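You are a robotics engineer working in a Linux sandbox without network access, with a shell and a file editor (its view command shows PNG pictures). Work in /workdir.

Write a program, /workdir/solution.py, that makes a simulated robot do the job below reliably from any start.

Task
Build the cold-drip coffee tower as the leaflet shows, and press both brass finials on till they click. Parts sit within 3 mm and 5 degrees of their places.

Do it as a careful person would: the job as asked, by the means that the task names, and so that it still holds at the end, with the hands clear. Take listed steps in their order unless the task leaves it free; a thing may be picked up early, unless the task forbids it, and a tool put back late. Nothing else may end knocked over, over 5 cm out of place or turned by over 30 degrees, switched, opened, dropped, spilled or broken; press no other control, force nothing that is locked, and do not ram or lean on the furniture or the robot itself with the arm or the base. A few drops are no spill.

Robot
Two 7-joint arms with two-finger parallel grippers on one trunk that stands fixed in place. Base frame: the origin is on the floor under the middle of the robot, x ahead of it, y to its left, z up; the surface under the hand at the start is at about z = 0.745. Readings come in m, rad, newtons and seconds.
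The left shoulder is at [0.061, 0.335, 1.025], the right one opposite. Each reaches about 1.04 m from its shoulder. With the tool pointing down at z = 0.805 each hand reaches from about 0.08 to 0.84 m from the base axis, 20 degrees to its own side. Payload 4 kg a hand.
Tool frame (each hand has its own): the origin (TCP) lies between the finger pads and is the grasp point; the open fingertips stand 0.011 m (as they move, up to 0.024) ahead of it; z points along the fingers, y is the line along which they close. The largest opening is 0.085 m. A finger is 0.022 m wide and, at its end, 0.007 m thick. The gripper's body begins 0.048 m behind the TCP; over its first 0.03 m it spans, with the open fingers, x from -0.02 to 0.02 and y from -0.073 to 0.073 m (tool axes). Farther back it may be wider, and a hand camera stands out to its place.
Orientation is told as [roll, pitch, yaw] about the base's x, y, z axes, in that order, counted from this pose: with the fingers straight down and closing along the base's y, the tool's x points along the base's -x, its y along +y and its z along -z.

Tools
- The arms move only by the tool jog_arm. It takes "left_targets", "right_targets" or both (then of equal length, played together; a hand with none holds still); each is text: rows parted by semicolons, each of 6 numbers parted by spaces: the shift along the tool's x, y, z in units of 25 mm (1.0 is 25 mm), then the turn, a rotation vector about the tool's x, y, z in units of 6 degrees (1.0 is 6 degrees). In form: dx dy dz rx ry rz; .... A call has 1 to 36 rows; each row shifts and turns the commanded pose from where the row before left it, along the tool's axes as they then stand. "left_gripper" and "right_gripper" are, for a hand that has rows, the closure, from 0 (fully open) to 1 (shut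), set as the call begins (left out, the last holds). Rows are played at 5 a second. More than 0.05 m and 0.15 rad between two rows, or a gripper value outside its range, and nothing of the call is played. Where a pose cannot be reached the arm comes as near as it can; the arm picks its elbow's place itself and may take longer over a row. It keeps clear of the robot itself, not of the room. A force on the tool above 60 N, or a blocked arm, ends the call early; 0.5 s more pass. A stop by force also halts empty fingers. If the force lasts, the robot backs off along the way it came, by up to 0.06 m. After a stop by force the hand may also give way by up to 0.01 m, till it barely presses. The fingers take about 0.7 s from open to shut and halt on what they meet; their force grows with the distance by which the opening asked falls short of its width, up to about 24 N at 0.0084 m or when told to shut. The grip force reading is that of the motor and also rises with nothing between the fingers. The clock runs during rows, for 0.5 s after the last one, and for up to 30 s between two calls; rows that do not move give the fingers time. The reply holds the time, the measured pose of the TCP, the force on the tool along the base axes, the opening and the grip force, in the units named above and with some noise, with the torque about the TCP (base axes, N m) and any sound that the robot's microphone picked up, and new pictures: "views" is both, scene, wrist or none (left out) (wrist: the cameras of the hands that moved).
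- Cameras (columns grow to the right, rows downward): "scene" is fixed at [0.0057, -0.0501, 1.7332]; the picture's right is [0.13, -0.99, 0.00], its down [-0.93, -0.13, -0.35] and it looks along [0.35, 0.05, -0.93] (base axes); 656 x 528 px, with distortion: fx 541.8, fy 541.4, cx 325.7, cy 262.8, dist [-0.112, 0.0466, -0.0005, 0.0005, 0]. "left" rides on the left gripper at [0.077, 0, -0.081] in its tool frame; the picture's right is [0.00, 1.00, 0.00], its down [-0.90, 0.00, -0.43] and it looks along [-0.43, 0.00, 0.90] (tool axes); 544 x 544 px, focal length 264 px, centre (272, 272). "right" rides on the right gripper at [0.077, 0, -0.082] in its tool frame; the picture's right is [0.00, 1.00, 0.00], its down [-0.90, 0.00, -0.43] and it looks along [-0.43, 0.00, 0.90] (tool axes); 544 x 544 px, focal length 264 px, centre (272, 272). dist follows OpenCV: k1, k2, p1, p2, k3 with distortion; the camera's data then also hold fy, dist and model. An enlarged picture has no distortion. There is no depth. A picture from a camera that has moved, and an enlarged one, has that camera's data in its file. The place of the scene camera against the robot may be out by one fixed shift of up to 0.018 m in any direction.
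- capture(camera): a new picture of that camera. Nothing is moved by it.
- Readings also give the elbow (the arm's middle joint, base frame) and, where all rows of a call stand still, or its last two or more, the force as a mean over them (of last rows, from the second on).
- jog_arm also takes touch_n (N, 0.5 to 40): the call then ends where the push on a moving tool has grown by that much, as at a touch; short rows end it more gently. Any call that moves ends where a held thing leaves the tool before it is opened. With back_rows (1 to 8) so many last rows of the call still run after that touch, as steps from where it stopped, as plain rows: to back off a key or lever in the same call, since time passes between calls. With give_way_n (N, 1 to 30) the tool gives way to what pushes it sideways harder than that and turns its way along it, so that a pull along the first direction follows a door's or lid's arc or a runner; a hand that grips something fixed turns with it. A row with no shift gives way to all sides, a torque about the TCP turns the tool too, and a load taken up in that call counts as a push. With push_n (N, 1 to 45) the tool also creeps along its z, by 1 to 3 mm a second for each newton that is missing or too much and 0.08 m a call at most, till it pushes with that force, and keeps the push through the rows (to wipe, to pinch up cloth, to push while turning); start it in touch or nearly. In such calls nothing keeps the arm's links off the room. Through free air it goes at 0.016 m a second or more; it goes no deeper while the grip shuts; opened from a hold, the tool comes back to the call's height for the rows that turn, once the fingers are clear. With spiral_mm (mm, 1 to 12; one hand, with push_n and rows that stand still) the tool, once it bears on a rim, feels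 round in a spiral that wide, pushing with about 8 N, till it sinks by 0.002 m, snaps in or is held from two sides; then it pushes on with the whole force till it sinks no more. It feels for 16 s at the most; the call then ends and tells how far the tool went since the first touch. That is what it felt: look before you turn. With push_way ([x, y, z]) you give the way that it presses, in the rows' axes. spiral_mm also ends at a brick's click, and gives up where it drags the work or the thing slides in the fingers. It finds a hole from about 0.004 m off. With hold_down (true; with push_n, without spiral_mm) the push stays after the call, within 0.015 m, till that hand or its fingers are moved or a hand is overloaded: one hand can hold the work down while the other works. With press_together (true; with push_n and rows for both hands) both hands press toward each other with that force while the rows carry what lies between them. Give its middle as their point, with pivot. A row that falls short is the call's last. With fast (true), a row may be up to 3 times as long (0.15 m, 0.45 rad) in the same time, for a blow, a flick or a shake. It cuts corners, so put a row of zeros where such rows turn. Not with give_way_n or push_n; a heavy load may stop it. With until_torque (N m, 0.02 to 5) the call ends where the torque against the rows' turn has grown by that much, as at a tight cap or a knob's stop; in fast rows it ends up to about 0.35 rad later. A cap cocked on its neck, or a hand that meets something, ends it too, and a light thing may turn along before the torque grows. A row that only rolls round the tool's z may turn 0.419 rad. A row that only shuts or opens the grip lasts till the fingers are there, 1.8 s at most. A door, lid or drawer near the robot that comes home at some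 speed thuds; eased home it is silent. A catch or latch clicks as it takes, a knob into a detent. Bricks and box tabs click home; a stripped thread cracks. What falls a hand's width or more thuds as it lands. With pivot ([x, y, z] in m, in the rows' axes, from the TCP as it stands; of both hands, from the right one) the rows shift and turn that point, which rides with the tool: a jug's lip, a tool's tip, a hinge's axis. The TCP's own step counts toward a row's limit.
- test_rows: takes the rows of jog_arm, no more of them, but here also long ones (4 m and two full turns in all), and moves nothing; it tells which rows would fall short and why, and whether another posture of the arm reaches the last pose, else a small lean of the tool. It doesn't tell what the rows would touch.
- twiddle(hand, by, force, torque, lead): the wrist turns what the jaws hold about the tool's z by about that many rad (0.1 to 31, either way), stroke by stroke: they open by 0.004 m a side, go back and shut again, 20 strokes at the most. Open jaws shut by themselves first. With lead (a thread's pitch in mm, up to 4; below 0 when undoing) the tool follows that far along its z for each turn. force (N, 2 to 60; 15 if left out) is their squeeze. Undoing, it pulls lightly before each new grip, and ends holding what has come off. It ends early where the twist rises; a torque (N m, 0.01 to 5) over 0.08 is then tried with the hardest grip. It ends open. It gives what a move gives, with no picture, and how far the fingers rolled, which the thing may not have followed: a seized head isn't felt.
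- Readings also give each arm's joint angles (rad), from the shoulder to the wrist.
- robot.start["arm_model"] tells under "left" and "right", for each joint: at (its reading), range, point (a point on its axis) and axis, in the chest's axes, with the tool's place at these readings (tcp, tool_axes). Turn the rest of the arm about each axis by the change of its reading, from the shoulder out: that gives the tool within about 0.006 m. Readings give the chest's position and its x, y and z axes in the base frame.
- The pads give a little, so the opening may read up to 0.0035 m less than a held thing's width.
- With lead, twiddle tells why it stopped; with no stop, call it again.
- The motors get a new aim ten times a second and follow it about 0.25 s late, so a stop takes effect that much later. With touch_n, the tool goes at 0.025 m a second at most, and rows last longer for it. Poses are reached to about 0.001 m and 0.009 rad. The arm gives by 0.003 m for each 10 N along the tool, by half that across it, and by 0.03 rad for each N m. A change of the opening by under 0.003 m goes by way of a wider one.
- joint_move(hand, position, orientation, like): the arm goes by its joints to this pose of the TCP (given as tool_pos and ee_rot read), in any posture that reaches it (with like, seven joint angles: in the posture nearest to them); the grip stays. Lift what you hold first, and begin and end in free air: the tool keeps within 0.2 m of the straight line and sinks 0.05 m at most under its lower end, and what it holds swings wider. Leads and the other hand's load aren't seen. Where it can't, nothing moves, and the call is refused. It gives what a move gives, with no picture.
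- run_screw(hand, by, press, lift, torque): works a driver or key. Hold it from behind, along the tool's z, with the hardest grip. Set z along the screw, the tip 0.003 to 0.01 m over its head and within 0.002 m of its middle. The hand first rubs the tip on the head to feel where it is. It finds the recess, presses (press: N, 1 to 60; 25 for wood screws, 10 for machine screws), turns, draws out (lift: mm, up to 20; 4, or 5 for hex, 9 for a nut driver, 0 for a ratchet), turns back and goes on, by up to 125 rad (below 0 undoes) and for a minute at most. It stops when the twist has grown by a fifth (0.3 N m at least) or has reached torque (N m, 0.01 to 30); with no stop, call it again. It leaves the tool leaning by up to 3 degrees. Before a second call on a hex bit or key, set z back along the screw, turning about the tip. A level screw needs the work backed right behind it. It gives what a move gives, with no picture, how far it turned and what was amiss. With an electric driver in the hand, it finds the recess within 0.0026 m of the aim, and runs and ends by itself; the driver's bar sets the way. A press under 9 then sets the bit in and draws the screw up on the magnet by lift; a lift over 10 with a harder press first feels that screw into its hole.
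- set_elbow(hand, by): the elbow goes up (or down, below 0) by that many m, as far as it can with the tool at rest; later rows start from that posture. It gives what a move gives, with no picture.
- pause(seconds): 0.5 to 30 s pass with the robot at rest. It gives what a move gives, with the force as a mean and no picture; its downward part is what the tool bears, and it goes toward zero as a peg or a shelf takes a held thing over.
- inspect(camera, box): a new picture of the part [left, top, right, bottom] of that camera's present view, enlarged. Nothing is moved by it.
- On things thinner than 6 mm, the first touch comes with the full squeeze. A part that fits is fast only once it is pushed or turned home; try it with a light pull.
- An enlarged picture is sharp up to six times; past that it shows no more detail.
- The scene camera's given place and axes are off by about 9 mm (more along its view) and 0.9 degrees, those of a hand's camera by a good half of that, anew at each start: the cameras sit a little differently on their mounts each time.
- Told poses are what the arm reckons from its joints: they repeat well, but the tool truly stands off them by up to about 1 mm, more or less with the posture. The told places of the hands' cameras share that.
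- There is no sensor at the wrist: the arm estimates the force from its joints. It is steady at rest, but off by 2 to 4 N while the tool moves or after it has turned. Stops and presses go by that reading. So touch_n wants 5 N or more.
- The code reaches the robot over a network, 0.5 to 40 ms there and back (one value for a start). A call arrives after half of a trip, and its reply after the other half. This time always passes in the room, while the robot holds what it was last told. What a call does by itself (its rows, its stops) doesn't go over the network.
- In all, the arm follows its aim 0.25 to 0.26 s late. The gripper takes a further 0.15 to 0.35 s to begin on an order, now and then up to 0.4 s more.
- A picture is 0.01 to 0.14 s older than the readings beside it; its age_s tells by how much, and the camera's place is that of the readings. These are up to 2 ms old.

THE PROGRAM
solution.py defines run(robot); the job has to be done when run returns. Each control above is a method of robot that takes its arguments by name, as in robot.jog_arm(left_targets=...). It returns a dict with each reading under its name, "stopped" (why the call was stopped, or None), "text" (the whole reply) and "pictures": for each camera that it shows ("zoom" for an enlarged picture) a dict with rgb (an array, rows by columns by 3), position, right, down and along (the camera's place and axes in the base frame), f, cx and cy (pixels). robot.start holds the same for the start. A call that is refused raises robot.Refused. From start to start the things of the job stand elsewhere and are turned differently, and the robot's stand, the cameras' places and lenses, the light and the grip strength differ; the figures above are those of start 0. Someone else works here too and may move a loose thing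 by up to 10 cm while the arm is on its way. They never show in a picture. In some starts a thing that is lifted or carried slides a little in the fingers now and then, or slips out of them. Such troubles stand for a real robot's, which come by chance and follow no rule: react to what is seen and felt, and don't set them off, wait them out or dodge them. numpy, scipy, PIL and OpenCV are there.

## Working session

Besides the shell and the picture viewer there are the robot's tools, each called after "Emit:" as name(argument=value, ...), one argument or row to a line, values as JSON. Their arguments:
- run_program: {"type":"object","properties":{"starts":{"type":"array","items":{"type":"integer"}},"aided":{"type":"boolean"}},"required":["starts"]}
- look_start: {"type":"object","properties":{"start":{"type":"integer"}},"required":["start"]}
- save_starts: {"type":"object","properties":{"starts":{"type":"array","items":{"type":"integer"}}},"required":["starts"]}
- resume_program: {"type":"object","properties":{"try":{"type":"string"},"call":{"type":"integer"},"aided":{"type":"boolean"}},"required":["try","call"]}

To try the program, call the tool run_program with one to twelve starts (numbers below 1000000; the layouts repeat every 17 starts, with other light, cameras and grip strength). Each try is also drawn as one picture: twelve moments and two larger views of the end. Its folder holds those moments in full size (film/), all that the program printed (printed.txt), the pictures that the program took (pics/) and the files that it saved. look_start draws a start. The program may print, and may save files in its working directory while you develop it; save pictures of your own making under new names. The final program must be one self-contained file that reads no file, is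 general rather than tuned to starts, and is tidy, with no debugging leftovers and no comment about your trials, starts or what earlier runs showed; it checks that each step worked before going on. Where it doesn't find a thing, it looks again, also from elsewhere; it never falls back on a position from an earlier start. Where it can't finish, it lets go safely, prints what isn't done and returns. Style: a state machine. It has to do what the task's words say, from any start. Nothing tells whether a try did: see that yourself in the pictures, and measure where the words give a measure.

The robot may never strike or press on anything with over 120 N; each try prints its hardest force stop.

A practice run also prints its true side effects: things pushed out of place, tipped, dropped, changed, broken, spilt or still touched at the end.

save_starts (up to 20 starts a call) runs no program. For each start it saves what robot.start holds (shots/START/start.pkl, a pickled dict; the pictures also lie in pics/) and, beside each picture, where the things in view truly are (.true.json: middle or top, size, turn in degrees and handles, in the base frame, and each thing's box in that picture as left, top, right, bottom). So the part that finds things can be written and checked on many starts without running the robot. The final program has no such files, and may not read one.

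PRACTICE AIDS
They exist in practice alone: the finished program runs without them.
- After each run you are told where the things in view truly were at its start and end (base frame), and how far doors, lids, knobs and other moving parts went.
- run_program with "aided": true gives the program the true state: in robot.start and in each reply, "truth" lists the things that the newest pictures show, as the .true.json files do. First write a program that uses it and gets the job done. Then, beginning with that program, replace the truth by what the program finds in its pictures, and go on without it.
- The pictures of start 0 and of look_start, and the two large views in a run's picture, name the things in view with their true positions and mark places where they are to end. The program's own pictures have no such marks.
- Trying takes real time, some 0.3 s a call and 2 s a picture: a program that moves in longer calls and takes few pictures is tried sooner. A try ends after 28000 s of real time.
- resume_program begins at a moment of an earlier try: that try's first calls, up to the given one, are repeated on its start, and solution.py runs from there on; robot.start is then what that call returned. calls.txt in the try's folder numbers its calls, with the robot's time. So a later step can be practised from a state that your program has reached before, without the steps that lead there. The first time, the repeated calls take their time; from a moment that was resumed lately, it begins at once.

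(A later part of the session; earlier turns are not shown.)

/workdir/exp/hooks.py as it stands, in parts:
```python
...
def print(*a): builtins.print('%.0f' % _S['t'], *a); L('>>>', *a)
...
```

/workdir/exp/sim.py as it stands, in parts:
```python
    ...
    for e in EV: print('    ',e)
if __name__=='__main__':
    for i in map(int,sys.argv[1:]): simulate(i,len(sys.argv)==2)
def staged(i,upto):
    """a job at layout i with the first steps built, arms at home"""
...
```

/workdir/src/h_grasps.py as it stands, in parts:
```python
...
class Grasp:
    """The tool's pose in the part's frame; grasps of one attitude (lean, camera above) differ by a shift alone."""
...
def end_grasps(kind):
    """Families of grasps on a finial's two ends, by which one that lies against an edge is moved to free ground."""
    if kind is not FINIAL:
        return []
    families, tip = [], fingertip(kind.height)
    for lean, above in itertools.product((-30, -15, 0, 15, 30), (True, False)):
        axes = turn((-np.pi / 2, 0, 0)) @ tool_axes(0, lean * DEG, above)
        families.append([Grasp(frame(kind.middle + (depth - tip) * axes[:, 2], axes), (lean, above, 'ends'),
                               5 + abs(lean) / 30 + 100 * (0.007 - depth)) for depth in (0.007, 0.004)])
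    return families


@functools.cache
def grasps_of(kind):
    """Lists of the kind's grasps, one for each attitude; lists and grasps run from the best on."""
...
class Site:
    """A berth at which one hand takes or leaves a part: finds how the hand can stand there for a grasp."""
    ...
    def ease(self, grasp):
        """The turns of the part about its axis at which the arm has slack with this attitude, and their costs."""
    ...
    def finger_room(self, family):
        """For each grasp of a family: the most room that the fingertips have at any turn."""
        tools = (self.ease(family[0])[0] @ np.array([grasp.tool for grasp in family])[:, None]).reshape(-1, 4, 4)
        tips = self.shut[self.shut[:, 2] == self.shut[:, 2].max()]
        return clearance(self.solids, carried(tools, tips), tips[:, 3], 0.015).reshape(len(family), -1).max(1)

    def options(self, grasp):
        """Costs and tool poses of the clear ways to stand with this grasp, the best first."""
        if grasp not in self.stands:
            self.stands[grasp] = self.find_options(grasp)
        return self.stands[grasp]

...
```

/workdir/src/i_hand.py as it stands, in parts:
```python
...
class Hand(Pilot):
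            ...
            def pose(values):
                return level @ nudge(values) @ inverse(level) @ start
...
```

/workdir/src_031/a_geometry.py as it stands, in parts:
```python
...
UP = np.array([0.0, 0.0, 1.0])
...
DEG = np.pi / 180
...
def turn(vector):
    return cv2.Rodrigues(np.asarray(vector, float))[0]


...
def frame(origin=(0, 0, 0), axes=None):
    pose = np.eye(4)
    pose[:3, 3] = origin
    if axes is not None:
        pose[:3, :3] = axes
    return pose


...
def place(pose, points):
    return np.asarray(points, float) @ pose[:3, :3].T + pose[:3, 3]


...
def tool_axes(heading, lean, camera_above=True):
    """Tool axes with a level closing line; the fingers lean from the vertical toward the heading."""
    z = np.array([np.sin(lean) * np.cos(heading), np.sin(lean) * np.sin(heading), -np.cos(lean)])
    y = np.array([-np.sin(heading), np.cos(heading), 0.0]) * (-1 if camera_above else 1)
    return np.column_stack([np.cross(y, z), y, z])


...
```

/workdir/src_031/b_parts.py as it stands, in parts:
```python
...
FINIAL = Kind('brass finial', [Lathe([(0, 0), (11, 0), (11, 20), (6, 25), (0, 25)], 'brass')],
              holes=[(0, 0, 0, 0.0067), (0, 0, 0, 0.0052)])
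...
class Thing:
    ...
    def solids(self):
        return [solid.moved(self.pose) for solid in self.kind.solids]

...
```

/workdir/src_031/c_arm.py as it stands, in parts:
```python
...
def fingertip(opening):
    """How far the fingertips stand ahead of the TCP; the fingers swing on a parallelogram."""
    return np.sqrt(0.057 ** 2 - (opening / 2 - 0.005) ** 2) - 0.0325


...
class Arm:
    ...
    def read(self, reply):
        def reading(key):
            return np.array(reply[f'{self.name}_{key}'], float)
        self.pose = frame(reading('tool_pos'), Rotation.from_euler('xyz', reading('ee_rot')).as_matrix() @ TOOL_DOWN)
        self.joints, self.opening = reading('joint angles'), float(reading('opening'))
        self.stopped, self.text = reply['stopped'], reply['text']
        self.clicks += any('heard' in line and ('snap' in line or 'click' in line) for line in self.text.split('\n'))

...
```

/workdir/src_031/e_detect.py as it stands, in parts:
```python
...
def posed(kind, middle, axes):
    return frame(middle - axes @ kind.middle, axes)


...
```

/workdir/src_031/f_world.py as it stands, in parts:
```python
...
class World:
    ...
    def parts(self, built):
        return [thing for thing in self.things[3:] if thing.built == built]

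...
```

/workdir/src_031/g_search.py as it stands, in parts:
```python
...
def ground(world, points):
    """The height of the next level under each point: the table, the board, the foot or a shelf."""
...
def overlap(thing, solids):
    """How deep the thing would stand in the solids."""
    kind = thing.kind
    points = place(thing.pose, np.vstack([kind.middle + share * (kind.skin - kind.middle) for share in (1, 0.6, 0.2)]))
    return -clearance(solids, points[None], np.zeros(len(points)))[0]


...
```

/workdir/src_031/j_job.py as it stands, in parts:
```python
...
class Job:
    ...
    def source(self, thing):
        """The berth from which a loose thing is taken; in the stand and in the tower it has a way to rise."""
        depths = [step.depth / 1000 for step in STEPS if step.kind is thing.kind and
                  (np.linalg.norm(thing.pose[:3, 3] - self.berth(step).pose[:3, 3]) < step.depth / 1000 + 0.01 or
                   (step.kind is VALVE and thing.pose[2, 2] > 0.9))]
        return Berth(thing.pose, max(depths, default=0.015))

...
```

```bash
cd /workdir && python3 - <<'E'
import re
p='src/h_grasps.py'; s=open(p).read()
old=s[s.index("    families, tip = [], fingertip(kind.height)"):s.index("@functools.cache\ndef grasps_of")]
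new='''    families, tip = [], fingertip(kind.height)
    for lean, above in itertools.product((0, -20, 20), (True, False)):
        axes = turn((-np.pi / 2, 0, 0)) @ tool_axes(0, lean * DEG, above)
        families.append([Grasp(frame(kind.middle + axes @ (aside, 0, depth - tip), axes), (lean, above, 'ends'),
                               5.7 + abs(lean) / 30 + 100 * (abs(aside) - depth))
                         for depth, aside in itertools.product((0.007, 0.004), (0, -0.004, 0.004))])
    return families


'''
s=s.replace(old,new); open(p,'w').write(s)
E
cat exp/dev.py | head -30
cat > /tmp/d.py <<'E'
import sys
sys.argv,args=sys.argv[:1],sys.argv[1:]
exec(open('/workdir/exp/sim.py').read().replace("if __name__=='__main__':","if False:"))
def case(layout,local,yaw):
    j=staged(layout,10); W=j.world
    f=[t for t in W.parts(False) if t.kind is FINIAL][0]
    mid=place(W.board.pose,(*local,0)); mid[2]=ground(W,mid[None]+UP*0.02)[0]+0.011
    f.pose=posed(FINIAL,mid,turn(UP*yaw*DEG)@turn((0,np.pi/2,0)))
    print('case',layout,mid.round(3),yaw,'board yaw',np.degrees(np.arctan2(W.board.pose[1,0],W.board.pose[0,0])).round(1),'overlap',overlap(f,W.solids([f])))
    for hand in j.hands:
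        site=Site(hand,f,j.source(f))
        for fam in grasps_of(FINIAL):
            if len(fam[0].attitude)==3:
                n=len(site.ease(fam[0])[0])
                if n: print('  ',hand.arm.name,fam[0].attitude,n,(site.finger_room(fam)*1000).round(1),[len(site.options(g)) for g in fam])
cases=[(0,(0.163,-0.297),96),(0,(0.1615,-0.25),90),(6,(0.0,-0.3615),0),(2,(-0.1615,-0.2),90),(5,(0.1615,0.0),90)]
for c in cases: case(*c)
E
OMP_NUM_THREADS=1 timeout 500 python3 /tmp/d.py
```

```text
import glob,sys,pickle,time
sys.path.insert(0,'/workdir')
for _f in sorted(glob.glob('/workdir/src/*.py'))+['/workdir/exp/aid.py']: exec(compile(open(_f).read(),_f,'exec'))
from mont import mont
np.set_printoptions(precision=2,suppress=True,linewidth=200)
def load(p):
    d=pickle.load(open(p,'rb')); d['lens']={'left':Lens(),'right':Lens()}
    for m in d['meta']:
        m['pic']['rgb']=cv2.imdecode(m['pic']['rgb'],1)
        m['view']=View(m['pic'],d['lens'][m['hand']],m['tool'],m['opening']); m['view'].rgb=m['pic']['rgb']
    d['world']=true_world(d['truth'])
    return d
def overlay(view,items,up=1,gain=1.4,spacing=0.002,crop=None):
    im=cv2.resize(np.clip(view.rgb*gain,0,255).astype('u1'),None,fx=up,fy=up,interpolation=cv2.INTER_CUBIC)
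    for kind,pose in items:
        _,px,_=view.edges(kind,inverse(view.pose)@pose,spacing,[])
        for u,v in px: cv2.circle(im,(int(((u+.5)*up-.5)*16),int(((v+.5)*up-.5)*16)),12,(255,0,255),-1,cv2.LINE_AA,4)
    return im
KINDS = {k.name: k for k in (FOOT, BOARD, LEAFLET, CARAFE, DARK_PILLAR, PALE_PILLAR, SHELF, BREWER, SPREADER, FINIAL, TANK, LID, VALVE)}
class Shots:
    def __init__(s, run):
        s.raw = pickle.load(open(sorted(glob.glob('/workdir/runs/%s*/shots.pkl' % run),key=len)[0], 'rb')); s.lens = {'left': Lens(), 'right': Lens()}
        for m in s.raw: s.lens[m['hand']].seat = m['seat']; s.lens[m['hand']].tint = m['tint']
    def view(s, i):
        m = s.raw[i]; p = dict(m['pic']); p['rgb'] = cv2.imdecode(p['rgb'], 1)
        v = View(p, s.lens[m['hand']], m['tool'], m['opening']); v.rgb = p['rgb']; v.number = i
        return v
    def world(s, i):
        th = [Thing(KINDS[n], p.copy(), b) for n, p, b in s.raw[i]['things']]
        w = World(*th[:3]); w.things = th; return w
case 0 [ 0.55 -0.32  0.76] 96 board yaw 0.0 overlap -4.163336342344337e-17
   right (0, False, 'ends') 3 [ 1.1 -1.3  3.6  0.5 -2.5  4.5] [0, 0, 3, 0, 0, 3]
   right (-20, True, 'ends') 2 [ 0.5  1.9 -0.9  1.9  4.7 -0.1] [0, 2, 0, 0, 2, 0]
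   right (-20, False, 'ends') 3 [ 1.1 -0.9  2.7  1.9 -0.1  4.7] [0, 0, 3, 0, 0, 3]
   right (20, False, 'ends') 3 [-1.4  0.3  1.3  0.9  2.9  3. ] [0, 0, 1, 0, 1, 2]
case 0 [ 0.55 -0.28  0.76] 90 board yaw 0.0 overlap -4.163336342344337e-17
   right (0, True, 'ends') 1 [ 1.9  2.7 -1.3  1.4  5.3 -2.5] [0, 1, 0, 0, 1, 0]
   right (0, False, 'ends') 3 [ 1.9 -1.3  3.8  1.4 -2.5  5.3] [0, 0, 3, 0, 0, 3]
   right (-20, True, 'ends') 3 [ 1.9  2.7 -0.9  2.6  5.3 -0.1] [0, 3, 0, 0, 3, 0]
   right (-20, False, 'ends') 3 [ 1.9 -0.9  2.7  2.6 -0.1  5.3] [0, 0, 3, 0, 0, 3]
   right (20, False, 'ends') 3 [-0.6  0.3  1.3  0.9  2.9  3.9] [0, 0, 1, 0, 1, 2]
case 6 [ 0.43 -0.44  0.76] 0 board yaw 0.0 overlap -4.163336342344337e-17
   right (0, True, 'ends') 3 [ 1.9  3.8 -1.3  1.4  5.3 -2.5] [0, 0, 0, 0, 0, 0]
   right (0, False, 'ends') 3 [ 1.9 -1.3  3.8  1.4 -2.5  5.3] [0, 0, 1, 0, 0, 1]
   right (-20, True, 'ends') 3 [ 1.9  2.7 -0.9  2.6  5.3 -0.1] [0, 0, 0, 0, 0, 0]
   right (-20, False, 'ends') 3 [ 1.9 -0.9  2.7  2.6 -0.1  5.3] [0, 0, 0, 0, 0, 0]
   right (20, True, 'ends') 2 [-0.6  1.3 -2.6 -0.1  3.9  0.2] [0, 0, 0, 0, 1, 0]
   right (20, False, 'ends') 2 [-0.6 -2.6  1.3 -0.1  0.2  3.9] [0, 0, 1, 0, 0, 2]
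case 2 [ 0.22 -0.23  0.76] 90 board yaw 0.0 overlap -4.163336342344337e-17
   left (0, False, 'ends') 3 [ 1.9  3.8 -1.3  1.4  5.3 -2.5] [0, 3, 0, 0, 3, 0]
   left (-20, False, 'ends') 1 [-0.6  1.3 -4.5 -0.1  3.9 -2.5] [0, 1, 0, 0, 1, 0]
   left (20, False, 'ends') 1 [ 1.9  2.7 -1.3  1.4  5.3 -2.5] [0, 1, 0, 0, 1, 0]
   right (20, False, 'ends') 2 [ 0.5  1.9 -0.9  2.6  4.7 -0.1] [0, 0, 0, 0, 0, 0]
case 5 [ 0.55 -0.07  0.76] 90 board yaw 0.0 overlap -4.163336342344337e-17
   left (0, False, 'ends') 1 [-0.6 -4.5  1.3 -0.1 -2.5  3.9] [0, 0, 0, 0, 0, 0]
   left (20, False, 'ends') 1 [-0.6 -4.5  1.3 -0.1 -2.5  3.9] [0, 0, 0, 0, 0, 0]
   right (0, True, 'ends') 1 [-0.6  1.3 -4.5 -0.1  3.9 -2.5] [0, 0, 0, 0, 0, 0]
   right (0, False, 'ends') 1 [-0.6 -4.5  1.3 -0.1 -2.5  3.9] [0, 0, 0, 0, 0, 0]
   right (20, True, 'ends') 2 [-0.6  1.3 -2.6 -0.1  3.9  0.2] [0, 0, 0, 0, 0, 0]
   right (20, False, 'ends') 2 [-0.6 -2.6  1.3 -0.1  0.2  3.9] [0, 0, 0, 0, 0, 0]
```

```bash
cd /workdir && (OMP_NUM_THREADS=1 timeout 560 python3 /tmp/c.py 0 > /tmp/c0.txt 2>&1 &) ; OMP_NUM_THREADS=1 timeout 560 python3 /tmp/c.py 1 > /tmp/c1.txt 2>&1; sleep 10; cat /tmp/c0.txt /tmp/c1.txt
```

```text
case 0 [ 0.55 -0.32  0.76] 96
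   finial r (0, False, 'ends') 8.6 6/0>0/0 DETOUR tilt 90 t40
   finial r (52.5, True) 7.6 -89/37>90/52  t4
   -> True 45s []
case 0 [ 0.55 -0.28  0.76] 90
   finial r (0, False, 'ends') 8.3 180/10>-30/10 DETOUR tilt 90 t42
   finial r (52.5, True) 7.6 -119/37>90/52  t5
   -> True 49s []
case 6 [ 0.43 -0.44  0.76] 0
   finial r (0, False, 'ends') 10.2 90/10>-60/10 DETOUR tilt 90 t51
   finial r (52.5, True) 7.6 -149/37>90/52  t6
   -> True 58s []
case 2 [ 0.22 -0.23  0.76] 90
   finial l (0, False, 'ends') 11.2 0/0>0/0 DETOUR tilt 90 t106
   finial l (52.5, True) 7.8 -89/37>-120/52  t4
   -> True 114s ['low hover brass finial']
case 4 [0.8  0.23 0.76] 90
   finial l (0, False, 'ends') 10.0 0/10>29/0 DETOUR tilt 90 t39
   finial l (52.5, True) 7.7 -59/37>0/52  t4
   -> True 45s []
case 0 [ 0.55 -0.32  0.76] -84
   finial r (0, True, 'ends') 8.6 6/0>-150/0 DETOUR tilt 90 t35
   finial r (60.0, True) 7.7 -59/30>90/59  t4
   -> True 41s []
case 0 [ 0.55 -0.33  0.76] -90
   finial r (0, True, 'ends') 8.3 0/0>-150/10 DETOUR tilt 90 t39
   finial r (60.0, True) 7.7 -59/30>90/59  t4
   -> True 44s []
case 6 [ 0.54 -0.44  0.76] 180
   finial r (0, False, 'ends') 8.3 90/0>0/0 DETOUR tilt 90 t46
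   finial r (52.5, True) 7.6 -89/37>90/52  t4
   -> True 52s []
case 2 [0.33 0.34 0.76] 0
   finial l (-20, True, 'ends') 10.3 -90/30>-150/10 DETOUR tilt 90 t43
   finial l (52.5, True) 7.8 120/37>-120/52  t3
   -> True 48s []
case 12 [ 0.49 -0.06  0.77] 0
   finial r (20, False, 'ends') 9.3 90/29>-119/9 DETOUR tilt 90 t63
   finial r (75.0, True) 7.5 -29/14>90/75  t4
   -> True 69s []
case 5 [ 0.55 -0.07  0.76] 90
   SETBACK no grasp reaches the brass finial
   -> False 92s []
```

```bash
cd /workdir && cat exp/hooks.py build.sh; ls runs | tail -25; ls runs/031*136* ; cat runs/031*136*/printed.txt; wc -l runs/031*136*/calls.txt
```

```text
# ======== dev hooks
import pickle, time, traceback, builtins
_log = open('log.txt', 'w', buffering=1)
_S = dict(t=0.0, truth={}, shots=[], job=None, n=0)
np.set_printoptions(precision=1, suppress=True, linewidth=200)
KINDS = {k.name: k for k in (FOOT, BOARD, LEAFLET, CARAFE, DARK_PILLAR, PALE_PILLAR, SHELF, BREWER, SPREADER, FINIAL, TANK, LID, VALVE)}
def L(*a): builtins.print('%5.0f' % _S['t'], *a, file=_log)
def print(*a): builtins.print('%.0f' % _S['t'], *a); L('>>>', *a)
class _Proxy:
    def __init__(s, r):
        s._r = r; s.start = dict(r.start); s.Refused = r.Refused
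        if 'left' not in s.start['pictures'] or 'right' not in s.start['pictures']:
            s.start['pictures'] = {c: r.capture(camera=c)['pictures'][c] for c in ('left', 'right')}
    def __getattr__(s, n):
        f = getattr(s._r, n)
        def g(**k):
            r = f(**k); _S['t'] = r.get('time_s', _S['t']); _S['n'] += 1; _S['last'] = r
            if n == 'inspect': _S['truth'] = r.get('truth') or []
            if r.get('stopped') and 'as much as was asked' not in str(r['stopped']): L('   STOP', n, r['stopped'][:150])
            for l in r['text'].split('\n'):
                if l.startswith('heard'): L('   ', l)
            return r
        return g
def _terr(kind, pose):
    c = [t for t in _S['truth'] if t['name'] == kind.name]
    if not c: return ''
    m = place(pose, kind.middle); t = min(c, key=lambda t: np.linalg.norm(t['centre'] - m))
    return 'err %s tilt %.0f/%.0f' % ((m - t['centre']) * 1000, np.degrees(np.arccos(np.clip(pose[2, 2], -1, 1))), t['tilt'])
def _wrap(cls, name, after):
    f = getattr(cls, name) if cls else globals()[name]
    @functools.wraps(f)
    def g(*a, **k):
        t0 = time.process_time(); r = f(*a, **k); after(r, time.process_time() - t0, *a, **k); return r
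    setattr(cls, name, g) if cls else globals().__setitem__(name, g)
def _state(name):
    f = getattr(Job, name)
    def g(self, *a, **k):
        _S['job'] = self; _S['state'] = name
        if name not in ('overlook', 'approach', 'take', 'carry', 'seat', 'release', 'check', 'plan'): L(name.upper(), 'call', _S['n'])
        return f(self, *a, **k)
    setattr(Job, name, g)
for _n in 'wake orient survey plan overlook approach take carry put_back seat press release check review recover finish'.split(): _state(_n)
def _shot(view, dt, hand, points=None):
    p = dict(_S['last']['pictures']['zoom']); p['rgb'] = cv2.imencode('.png', p['rgb'])[1]
    w = hand.world
    view.number = len(_S['shots'])
    _S['shots'].append(dict(pic=p, hand=hand.arm.name, tool=hand.arm.pose, joints=hand.arm.joints, opening=hand.arm.opening, state=_S['state'], t=_S['t'], truth=_S['truth'],
        seat=hand.lens.seat, tint=hand.lens.tint, hold=hand.hold, load=w.things.index(hand.load) if hand.load else None,
        things=[(t.kind.name, t.pose, t.built) for t in w.things] if w else None,
        target=w.things.index(_S['job'].transfer.thing) if w and _S['job'].transfer and _S['job'].transfer.thing in w.things else None,
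        goal=(_S['job'].transfer.goal.pose, _S['job'].transfer.goal.depth) if _S['job'].transfer else None))
_wrap(Hand, 'shoot', _shot)
def _desc(t): return '%d/%d' % (np.degrees(np.arctan2(t[1, 2] + 1e-3 * t[1, 0], t[0, 2] + 1e-3 * t[0, 0])), np.degrees(np.arccos(np.clip(-t[2, 2], -1, 1))))
def _plan(r, dt, job):
    t = job.transfer
    if t and job.step: L('PLAN', STEPS.index(job.step), t.thing.kind.name, t.thing.middle().round(3).tolist(), t.hand.arm.name, t.grasp.attitude, 'cost %.1f' % t.cost, _desc(t.take), _desc(t.leave), 'bearers', len(job.bearers), 'cpu %.0f' % dt, 'call', _S['n'])
_wrap(Job, 'plan', _plan)
_wrap(None, 'calibrate', lambda r, dt, *a: L('  calibrate %.2f' % r[1], r[0][:3, 3] * 1000))
_wrap(None, 'identify', lambda r, dt, w, t, v: L('  identify #%d %.2f' % (v[-1].number, r), 'tilt %.0f' % np.degrees(np.arccos(np.clip(t.pose[2, 2], -1, 1)))))
_wrap(Job, 'confirm', lambda r, dt, j, v: L('  confirm', r, offset(j.transfer.thing.kind, j.transfer.thing.pose, j.transfer.source.pose)[0] * 1000, _terr(j.transfer.thing.kind, j.transfer.thing.pose)))
def _pin(r, dt, w, t, v):
    if _S['state'] in ('overlook', 'survey') and r.exposure > 0.45 and r.merit < 0.05: L('    weak', t.kind.name, [x.number for x in v], '%.2f %.2f %.2f' % (r.edges, r.colours, r.exposure))
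_wrap(None, 'pinpoint', _pin)
_wrap(None, 'misfit', lambda r, dt, w, t, v, trusted: L('  misfit', t.kind.name, [x.number for x in v], '%.2f' % r[0], offset(t.kind, r[1], t.pose)[0] * 1000, '%.1f' % np.degrees(offset(t.kind, r[1], t.pose)[1]), _terr(t.kind, t.pose)))
_wrap(None, 'search', lambda r, dt, w, k, v, t: L('  search cpu %.0f' % dt, len(v), [x.name for x in k], [(x.kind.name, x.middle().round(3).tolist(), round(np.degrees(np.arccos(np.clip(x.pose[2, 2], -1, 1))))) for x in [o[1] for o in r if o[0] > -0.2][:9]], np.round([o[0] * 100 for o in r][:12])))
_wrap(None, 'best_set', lambda r, dt, w, k, o: k and L('  found', [(x.kind.name, x.middle().round(3).tolist(), round(np.degrees(np.arccos(np.clip(x.pose[2, 2], -1, 1))))) for x in r]))
_wrap(Hand, 'face', lambda r, dt, h, *a: r or L('  no viewpoint', h.arm.name, a[:4]))
_wrap(Pilot, 'escape', lambda r, dt, h: L('  escape', h.arm.name))
_wrap(Arm, 'swing', lambda r, dt, a, q: np.abs(q).sum() == np.abs(HOME_JOINTS).sum() or L('  swing piece', q))
_g = Hand.gauge
def _gauge(h, berth, *a):
    before = h.arm.pose @ h.hold; r, trim = _g(h, berth, *a); s, ang = offset(h.load.kind, h.load.pose, before)
    L('  gauge #%d slid' % (len(_S['shots']) - 1), s * 1000, '%.1f deg' % np.degrees(ang), 'drift', (place(berth.pose, h.load.kind.middle) - place(r @ inverse(h.arm.pose) @ h.load.pose, h.load.kind.middle)) * 1000, 'trim', trim[:2] * 1000, 'to go', (r[:3, 3] - h.arm.pose[:3, 3]) * 1000, _terr(h.load.kind, h.load.pose))
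    _S['seated'] = r; return r, trim
Hand.gauge = _gauge
Arm.force = property(lambda a: np.array(_S['last'][a.name + '_ft_force']))
_m = Arm.move
def _move(a, w, **k):
    r = _m(a, w, **k)
    if k.get('touch_n') == 6 and 'seated' in _S: L('  down', (a.pose[:3, 3] - _S['seated'][:3, 3]) * 1000, 'F', a.force, 'open %.1f' % (a.opening * 1000), '' if not r else 'NO TOUCH')
    elif not r: L('  move stopped', a.stopped[:100], a.force)
    return r
Arm.move = _move
def run(robot):
    try: Job(_Proxy(robot)).run()
    except Exception: L(traceback.format_exc()); raise
    finally:
        pickle.dump(_S['shots'], open('shots.pkl', 'wb')); L('END calls', _S['n'], 'shots', len(_S['shots']), 'cpu %.0f' % time.process_time())
#!/bin/bash
# usage: build.sh [extra files]  -> solution.py
cat src/*.py "$@" > solution.py
029_start46
029_start50
029_start64
030_start120
030_start121
030_start122
030_start123
030_start124
030_start125
030_start126
030_start127
030_start128
030_start129
030_start130
030_start131
031_start132
031_start133
031_start134
031_start135
031_start136
031_start137
031_start138
031_start139
031_start140
031_start141
calls.txt
film
film.png
pics
printed.txt
solution.py
Setback: the right arm was stopped on its way: stopped in row 6 (right hand): the held thing left the tool; the commanded pose is now the measured one
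Setback: no grasp reaches the brass finial
Setback: no grasp reaches the brass finial
Setback: no grasp reaches the brass finial
Setback: no grasp reaches the brass finial
Setback: no grasp reaches the brass finial
Setback: no grasp reaches the brass finial
Setback: no grasp reaches the brass finial
Setback: no grasp reaches the brass finial
Not done: brass finial, tall water tank, tank lid, drip valve rod
968 runs/031_start136/calls.txt
```

```bash
cd /workdir && cat exp/final_dev.py exp/brief.sh
```

```text
import pickle,glob,sys,numpy as np
H=dict(zip(['carafe','long dark pillar','tower shelf','short brew cylinder','drip spreader','short pale pillar','brass finial','tall water tank','tank lid','drip valve rod'],'ca dp sh br sp pp fi ta li ro'.split()))
for a in sys.argv[1:]:
  for f in sorted(glob.glob('/workdir/runs/%s*/shots.pkl'%a)):
    raw=pickle.load(open(f,'rb')); T=max((m['truth'] for m in raw[-4:]),key=len)
    foot=[t for m in raw for t in m['truth'] if t['name']=='slate foot'][-1:]
    if not foot: continue
    c=np.array(foot[0]['centre']); yaw=np.radians(foot[0]['yaw']+90); R=np.array([[np.cos(yaw),-np.sin(yaw)],[np.sin(yaw),np.cos(yaw)]])
    if R[0,0]<0: R=-R
    out=[]
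    for t in sorted(T,key=lambda t:t['centre'][2]):
        if t['name'] in H:
            d=(np.array(t['centre'])-c)[:2]@R*1000
            if 'pillar' in t['name'] or 'finial' in t['name']: d[1]-=75*np.sign(d[1])
            out.append('%s %+.0f%+.0f%s'%(H[t['name']],d[0],d[1],'/%d'%t['tilt'] if t['tilt'] else ''))
    print(f.split('/')[-2],' '.join(out).replace('-0','.').replace('+0','.'))
#!/bin/bash
# brief log: leaves out the lines that are unremarkable
python3 - "$@" <<'P'
import sys,re,glob
import numpy as np
for a in sys.argv[1:]:
  for f in sorted(glob.glob('/workdir/runs/%s*/log.txt'%a)):
    print('==',f.split('/')[-2])
    for l in open(f):
        l=l.rstrip(); w=l.split()
        if len(w)<2: continue
        nums=lambda key:np.array(re.search(key+r' \[([^\]]*)\]',l).group(1).split(),float)
        if w[1]=='identify' and float(w[3])>0.1: continue
        if w[1]=='confirm' and w[2]=='True': continue
        if w[1]=='calibrate' and float(w[2])>0.55: continue
        if w[1]=='gauge' and np.abs(nums('slid')).max()<2.5 and float(re.search(r'([\d.]+) deg',l).group(1))<2: continue
        if w[1]=='down' and np.abs(nums('down')).max()<2.2 and 'NO TOUCH' not in l: continue
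        if w[1]=='misfit' and float(re.search(r'\] ([\d.]+|inf) \[',l).group(1))<0.7: continue
        if w[1] in('WAKE','ORIENT','PRESS','FINISH') or 'heard: snap' in l: continue
        if w[1]=='PLAN': l=re.sub(r' bearers [1-9]','',l).replace('cost ','c').replace('call ','#'); l=re.sub(r'(long|short|tall water|tower|brass|drip|tank(?= lid)) ','',l); l=re.sub(r' cpu \d+','',l).replace(', ',',').replace('True','T').replace('False','F')
        if w[1]=='search': l=l[:400]
        print(re.sub(' +',' ',l))
P
```

```bash
cd /workdir
./build.sh exp/hooks.py && python3 -c "import ast;ast.parse(open('solution.py').read())"
```

```text
(no output)
```

Emit:
run_program(
  starts=[136,135],
  aided=true,
)

```text
start 136: the program ran to its end; ended at 1012 s after 550 calls; force stops 0; side effects: none; picture: runs/032_start136/film.png
truly, at the start (base frame, m): carafe middle [0.507, 0.274, 0.807], turned 99.0 degrees; long dark pillar middle [0.49, 0.195, 0.832], turned -90.0 degrees; short pale pillar middle [0.49, -0.185, 0.82], turned -90.0 degrees; tower shelf middle [0.285, 0.1, 0.774], turned -90.0 degrees; long dark pillar middle [0.49, 0.135, 0.832], turned -90.0 degrees; short pale pillar middle [0.49, -0.245, 0.82], turned -90.0 degrees; tower shelf middle [0.285, -0.15, 0.774], turned -90.0 degrees; short brew cylinder middle [0.365, 0.334, 0.782], turned -126.0 degrees; drip spreader middle [0.371, 0.22, 0.77], turned -117.0 degrees; tall water tank middle [0.559, -0.095, 0.804], turned -85.0 degrees; tank lid middle [0.436, -0.343, 0.766], turned -31.0 degrees; drip valve rod middle [0.285, -0.315, 0.816], turned -90.0 degrees; brass finial middle [0.551, -0.257, 0.757], turned -1.0 degrees; brass finial middle [0.567, -0.297, 0.757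], turned 166.0 degrees; drip tower leaflet middle [0.715, 0.208, 0.878], turned -79.0 degrees; slate foot middle [0.445, -0.025, 0.775], turned -90.0 degrees
truly, at the end (base frame, m): carafe middle [0.444, -0.025, 0.827], turned -125.0 degrees; long dark pillar middle [0.445, -0.1, 0.852], turned -105.0 degrees; short pale pillar middle [0.445, -0.099, 0.975], turned -120.0 degrees; tower shelf middle [0.445, -0.025, 0.907], turned -90.0 degrees; long dark pillar middle [0.445, 0.05, 0.852], turned 133.0 degrees; short pale pillar middle [0.445, 0.05, 0.975], turned -78.0 degrees; tower shelf middle [0.446, -0.024, 1.017], turned -90.0 degrees; short brew cylinder middle [0.445, -0.024, 0.925], turned 35.0 degrees; drip spreader middle [0.445, -0.025, 0.968], turned 63.0 degrees; tall water tank middle [0.445, -0.024, 1.057], turned -86.0 degrees; tank lid middle [0.444, -0.024, 1.119], turned -17.0 degrees; drip valve rod middle [0.444, -0.024, 1.09], turned -149.0 degrees; brass finial middle [0.445, -0.099, 1.035], turned 89.0 degrees; brass finial middle [0.445, 0.05, 1.035], turned 150.0 degrees; drip tower leaflet middle [0.715, 0.208, 0.878], turned -79.0 degrees
1012 The tower is built and both finials clicked.

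start 135: the program ran to its end; ended at 1724 s after 1039 calls; force stops 0; side effects: tower tank on the floor; picture: runs/032_start135/film.png
truly, at the start (base frame, m): carafe middle [0.28, 0.324, 0.807], turned -154.0 degrees; long dark pillar middle [0.49, 0.245, 0.832], turned -90.0 degrees; short pale pillar middle [0.49, -0.135, 0.82], turned -90.0 degrees; tower shelf middle [0.285, 0.15, 0.774], turned -90.0 degrees; long dark pillar middle [0.49, 0.185, 0.832], turned -90.0 degrees; short pale pillar middle [0.49, -0.195, 0.82], turned -90.0 degrees; tower shelf middle [0.285, -0.1, 0.774], turned -90.0 degrees; short brew cylinder middle [0.423, 0.44, 0.77], turned -1.0 degrees; drip spreader middle [0.503, 0.363, 0.77], turned 102.0 degrees; tall water tank middle [0.38, -0.453, 0.775], turned 5.0 degrees; tank lid middle [0.306, -0.344, 0.761], turned -56.0 degrees; brass finial middle [0.213, -0.208, 0.756], turned -95.0 degrees; brass finial middle [0.353, -0.091, 0.769], turned 174.0 degrees; drip tower leaflet middle [0.689, 0.242, 0.878], turned -95.0 degrees; slate foot middle [0.445, 0.025, 0.775], turned -90.0 degrees; beige parts board middle [0.385, 0.025, 0.8], turned -90.0 degrees
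truly, at the end (base frame, m): carafe middle [0.446, 0.025, 0.827], turned -21.0 degrees; long dark pillar middle [0.445, -0.05, 0.852], turned 3.0 degrees; short pale pillar middle [0.446, -0.05, 0.975], turned -120.0 degrees; tower shelf middle [0.446, 0.025, 0.907], turned -90.0 degrees; long dark pillar middle [0.445, 0.1, 0.852], turned 91.0 degrees; tower shelf middle [0.445, 0.025, 1.017], turned -90.0 degrees; short brew cylinder middle [0.445, 0.025, 0.925], turned 176.0 degrees; drip spreader middle [0.445, 0.024, 0.968], turned 72.0 degrees; tank lid middle [0.306, -0.344, 0.761], turned -56.0 degrees; drip valve rod middle [0.285, -0.265, 0.816], turned -90.0 degrees; brass finial middle [0.446, -0.05, 1.035], turned -157.0 degrees; brass finial middle [0.445, 0.1, 1.035], turned 84.0 degrees; drip tower leaflet middle [0.689, 0.242, 0.878], turned -95.0 degrees
832 Setback: the right arm was stopped on its way: stopped in row 6 (right hand): the held thing left the tool; the commanded pose is now the measured one
1135 Not found: tall water tank
1135 Setback: the tall water tank is not in sight
1444 Setback: no grasp reaches the tall water tank
1535 Setback: no grasp reaches the tall water tank
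1624 Setback: no grasp reaches the tall water tank
1724 Not done: tall water tank, tank lid, drip valve rod
```

```bash
cd /workdir && cp solution_031.py solution.py && exp/brief.sh 032_start135 | cut -c1-330
```

```text
== 032_start135
 101 SURVEY call 80
 101 search cpu 31 10 ['carafe', 'short brew cylinder', 'drip spreader', 'brass finial', 'brass finial', 'tall water tank', 'tank lid'] [('drip spreader', [0.503, 0.364, 0.771], 2), ('carafe', [0.279, 0.324, 0.809], 0), ('short brew cylinder', [0.422, 0.44, 0.771], 90), ('tall water tank', [0.381, -0.455, 0.776], 88), ('brass fi
 101 found [('carafe', [0.279, 0.324, 0.809], 0), ('short brew cylinder', [0.422, 0.44, 0.771], 90), ('drip spreader', [0.503, 0.364, 0.771], 2), ('brass finial', [0.353, -0.091, 0.77], 2), ('brass finial', [0.212, -0.209, 0.752], 88), ('tall water tank', [0.381, -0.455, 0.776], 88), ('tank lid', [0.305, -0.346, 0.755], 7)]
 101 PLAN 0 carafe [0.279,0.324,0.808] left (52.5,F) c5.1 -104/52 30/52 #80
 180 gauge #23 slid [-0.1 -0.3 -4.1] 1.8 deg drift [0.8 0.8 1.4] trim [-0.1 -0.1] to go [ -0.2 -1.1 -66.9] err [-0.9 -1.1 -1.1] tilt 2/3
 200 PLAN 1 dark pillar [0.49,0.185,0.832] left (37.5,T) c3.7 60/37 -119/37 #119
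 257 PLAN 2 dark pillar [0.49,0.247,0.832] left (37.5,T) c3.8 -74/37 15/37 #150
 302 PLAN 3 shelf [0.284,0.15,0.773] right (15.0,T) c2.6 90/14 90/14 #176
 349 PLAN 4 brew cylinder [0.422,0.441,0.77] left (52.5,T) c2.7 -90/37 -104/52 #204
 420 PLAN 5 spreader [0.503,0.363,0.769] left (0.0,T) c5.4 -74/0 -104/0 #245
 464 PLAN 6 pale pillar [0.491,-0.195,0.82] right (37.5,T) c3.3 90/37 90/37 #269
 538 PLAN 7 pale pillar [0.49,-0.135,0.819] right (52.5,T) c2.4 120/52 90/52 #298
 582 PLAN 8 shelf [0.283,-0.101,0.773] left (15.0,T) c2.9 -89/14 -89/15 #321
 634 PLAN 9 finial [0.353,-0.092,0.769] left (30.0,T) c4.8 -14/30 -104/30 #352
 691 PLAN 10 finial [0.212,-0.21,0.755] right (97.5,F) c15.3 -132/12 90/97 #381
 748 gauge #83 slid [ 0.3 -0.8 1.3] 2.3 deg drift [-0.9 -1. -2.3] trim [ 0.3 -1.4] to go [ 0.7 0.9 -38.7] err [0.3 0.1 2.1] tilt 2/0
 764 misfit brass finial [85] inf [0. 0. 0.] 0.0 err [-1. -0.2 -0.6] tilt 0/0
 764 REVIEW call 421
 788 PLAN 11 tank [0.381,-0.454,0.775] right (82.5,T) c11.2 95/7 120/82 #444
 832 STOP jog_arm stopped in row 6 (right hand): the held thing left the tool; the commanded pose is now the measured one
 832 >>> Setback: the right arm was stopped on its way: stopped in row 6 (right hand): the held thing left the tool; the commanded pose is now the measured one
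 832 RECOVER call 466
 843 REVIEW call 472
 861 misfit tall water tank [93, 94, 95, 96] inf [-2.2 0.7 -1.8] 1.4 err [1043.9 620.8 1027.4] tilt 0/90
 900 SURVEY call 526
 900 search cpu 10 12 ['tall water tank'] [('tall water tank', [0.204, 0.366, 0.8], 1), ('tall water tank', [0.2, 0.365, 0.776], 90), ('tall water tank', [0.771, -0.482, 0.775], 93), ('tall water tank', [0.215, -0.35, 0.776], 93), ('tall water tank', [0.215, -0.307, 0.774], 92)] [ -7. -9. -9. -10. -19. -36. -84. -142.]
 900 found []
 923 identify #105 -0.09 tilt 9
 935 identify #106 -0.67 tilt 95
 941 identify #107 -0.11 tilt 86
 993 search cpu 39 23 ['tall water tank'] [('tall water tank', [0.213, -0.247, 0.774], 90), ('tall water tank', [0.205, 0.372, 0.801], 21), ('tall water tank', [0.206, 0.369, 0.785], 76), ('tall water tank', [0.218, -0.344, 0.776], 96), ('tall water tank', [0.18, -0.493, 0.802], 24)] [-12. -13. -15. -17. -19. -28. -30. -32. -39.
 993 found []
 1033 identify #116 -0.03 tilt 95
 1047 identify #117 -0.17 tilt 27
 1059 identify #118 0.07 tilt 97
 1099 search cpu 36 34 ['tall water tank'] [('tall water tank', [0.176, -0.492, 0.797], 23)] [-19. -22. -25. -25. -27. -28. -29. -34. -40. -42. -53. -55.]
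 1099 found []
 1135 identify #127 -0.10 tilt 26
 1135 >>> Not found: tall water tank
 1135 >>> Setback: the tall water tank is not in sight
 1135 RECOVER call 665
 1141 REVIEW call 669
 1159 misfit tall water tank [128, 129, 130, 131] inf [-1.5 1.3 12.1] 1.7 err [1043.9 620.8 1027.4] tilt 0/90
 1197 SURVEY call 724
 1197 search cpu 12 12 ['tall water tank'] [('tall water tank', [0.2, 0.364, 0.774], 90), ('tall water tank', [0.215, -0.353, 0.775], 92), ('tall water tank', [0.772, -0.491, 0.772], 85)] [ -6. -13. -15. -20. -28. -34. -84. -155.]
 1197 found []
 1225 identify #140 -0.02 tilt 95
 1238 identify #141 -0.09 tilt 86
 1245 identify #142 -0.53 tilt 90
 1300 search cpu 39 23 ['tall water tank'] [('tall water tank', [0.201, 0.375, 0.804], 22), ('tall water tank', [0.206, 0.376, 0.785], 77)] [-13. -15. -21. -22. -27. -33. -35. -42. -43. -43. -59. -69.]
 1300 found []
 1342 identify #151 -0.18 tilt 29
 1385 search cpu 46 32 ['tall water tank'] [('tall water tank', [0.646, 0.087, 0.786], 71), ('tall water tank', [0.612, 0.271, 0.8], 17), ('tall water tank', [0.616, 0.3, 0.8], 22), ('tall water tank', [0.175, -0.496, 0.799], 22)] [-11. -11. -19. -19. -21. -22. -25. -32. -35. -37. -42. -49.]
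 1385 found []
 1426 identify #160 -0.24 tilt 74
 1430 identify #161 0.10 tilt 10
 1430 PLAN 11 tank [0.619,0.27,0.805] left (30.0,T) c4.9 -24/38 -104/30 #852
 1440 identify #163 0.03 tilt 10
 1440 weak tall water tank [163] 0.38 0.93 0.56
 1444 identify #164 0.02 tilt 93
 1444 confirm False [ 35.1 -28.3 -25.4] err [1252.8 837.7 750. ] tilt 93/90
 1444 >>> Setback: no grasp reaches the tall water tank
 1444 RECOVER call 861
 1480 REVIEW call 865
 1535 SURVEY call 920
 1535 >>> Setback: no grasp reaches the tall water tank
 1535 RECOVER call 920
 1568 REVIEW call 923
 1624 SURVEY call 978
 1624 >>> Setback: no grasp reaches the tall water tank
 1624 RECOVER call 978
 1657 REVIEW call 981
 1714 SURVEY call 1036
 1724 >>> Not done: tall water tank, tank lid, drip valve rod
 1724 END calls 1039 shots 201 cpu 695
```

View /workdir/runs/032_start135/film.png

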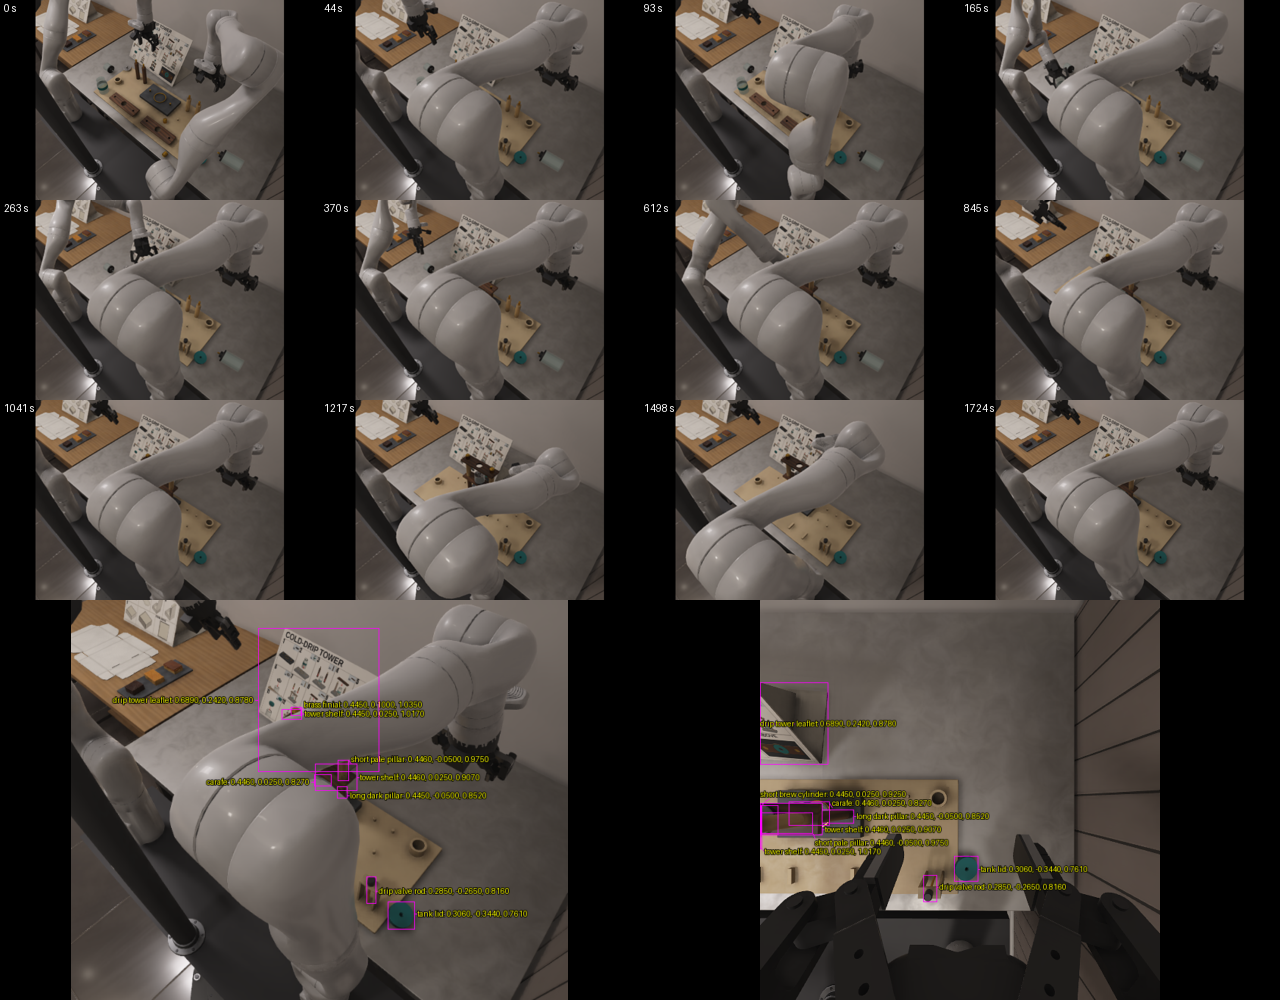

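```bash
cd /workdir && sed -n 455,472p runs/032_start135/calls.txt | cut -c1-420; grep -n "PLAN 11" -A8 runs/032_start135/log.txt | head -20 | cut -c1-250; ls runs/032_start135/film; exp/brief.sh 032_start136 | cut -c1-200 | tail -20
```

```text
455 810.9 s jog_arm
456 812.8 s jog_arm
457 813.9 s test_rows
458 815.7 s jog_arm
459 817.4 s jog_arm
460 818.7 s jog_arm
461 818.7 s inspect
462 825.2 s jog_arm
463 827.1 s jog_arm
464 828.8 s jog_arm
465 830.2 s test_rows
466 832.1 s jog_arm
467 834.2 s jog_arm
468 837.5 s jog_arm
469 837.8 s test_rows
470 839.5 s jog_arm
471 841.3 s jog_arm
472 842.6 s jog_arm
117:  788 PLAN 11 tall water tank [0.381, -0.454, 0.775] right (82.5, True) cost 11.2 95/7 120/82 bearers 1 cpu 4 call 444
118-  802   identify #91 0.37 tilt 90
119-  802   confirm True [-0.4 -0.   0. ] err [ 0.8 -1.5 -0.4] tilt 90/90
120-  819   identify #92 0.29 tilt 90
121-  819   confirm True [-0.4  0.1 -0.1] err [ 0.8 -1.4 -0.5] tilt 90/90
122-  832    STOP jog_arm stopped in row 6 (right hand): the held thing left the tool; the commanded pose is now the measured one
123-  832 >>> Setback: the right arm was stopped on its way: stopped in row 6 (right hand): the held thing left the tool; the commanded pose is now the measured one
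124-  832 RECOVER call 466
125-  843 REVIEW call 472
--
165: 1430 PLAN 11 tall water tank [0.619, 0.27, 0.805] left (30.0, True) cost 4.9 -24/38 -104/30 bearers 1 cpu 5 call 852
166- 1440   identify #163 0.03 tilt 10
167- 1440     weak tall water tank [163] 0.38 0.93 0.56
168- 1440   confirm True [ 1.2 -1.5 -1.5] err [1219.   864.6  773.9] tilt 0/90
169- 1444   identify #164 0.02 tilt 93
170- 1444   confirm False [ 35.1 -28.3 -25.4] err [1252.8  837.7  750. ] tilt 93/90
171- 1444 >>> Setback: no grasp reaches the tall water tank
172- 1444 RECOVER call 861
173- 1480 REVIEW call 865
00_0s.png
01_44s.png
02_93s.png
03_165s.png
04_263s.png
05_370s.png
06_612s.png
07_845s.png
08_1041s.png
09_1217s.png
10_1498s.png
11_1724s.png
 392 PLAN 4 brew cylinder [0.364,0.336,0.782] left (15.0,T) c3.7 105/14 -90/15 #231
 454 PLAN 5 spreader [0.371,0.221,0.77] left (7.5,T) c6.2 89/7 -90/7 #266
 517 PLAN 6 pale pillar [0.489,-0.244,0.82] right (37.5,T) c3.4 74/37 89/37 #298
 557 weak brass finial [60] 0.44 0.74 1.00
 557 weak brass finial [60] 0.41 0.64 1.00
 588 PLAN 7 pale pillar [0.49,-0.183,0.82] right (52.5,T) c2.7 119/52 89/52 #326
 603 weak brass finial [66] 0.36 0.76 1.00
 603 weak brass finial [66] 0.40 0.69 0.77
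 635 misfit short pale pillar [71] 0.96 [ 0. -1.2 2.9] 0.2 err [-0.6 0.1 0.2] tilt 0/0
 635 PLAN 8 shelf [0.283,-0.149,0.774] left (15.0,T) c2.8 -90/15 -90/15 #349
 684 PLAN 9 finial [0.567,-0.297,0.757] right (30.0,T) c4.5 120/29 104/29 #378
 753 PLAN 10 finial [0.55,-0.255,0.757] right (0.0,T) c5.3 0/0 89/0 #410
 818 PLAN 11 tank [0.558,-0.095,0.804] right (60.0,T) c3.0 105/59 104/59 #442
 853 gauge #93 slid [-1.3 -0.6 -7.6] 0.9 deg drift [ 0.1 -0.1 0.3] trim [-0.5 -0.1] to go [ 1.2 1.4 -82.2] err [-2.1 1.2 1.6] tilt 1/2
 875 PLAN 12 lid [0.435,-0.343,0.766] right (7.5,T) c6.1 30/7 44/7 #468
 920 PLAN 13 valve rod [0.282,-0.314,0.816] right (45.0,F) c6.7 149/44 89/44 #493
 980 misfit drip valve rod [107] inf [-1.3 1.5 -1. ] 1.4 err [0.4 0.1 0.2] tilt 0/0
 980 REVIEW call 524
 1012 >>> The tower is built and both finials clicked.
 1012 END calls 550 shots 112 cpu 277
```

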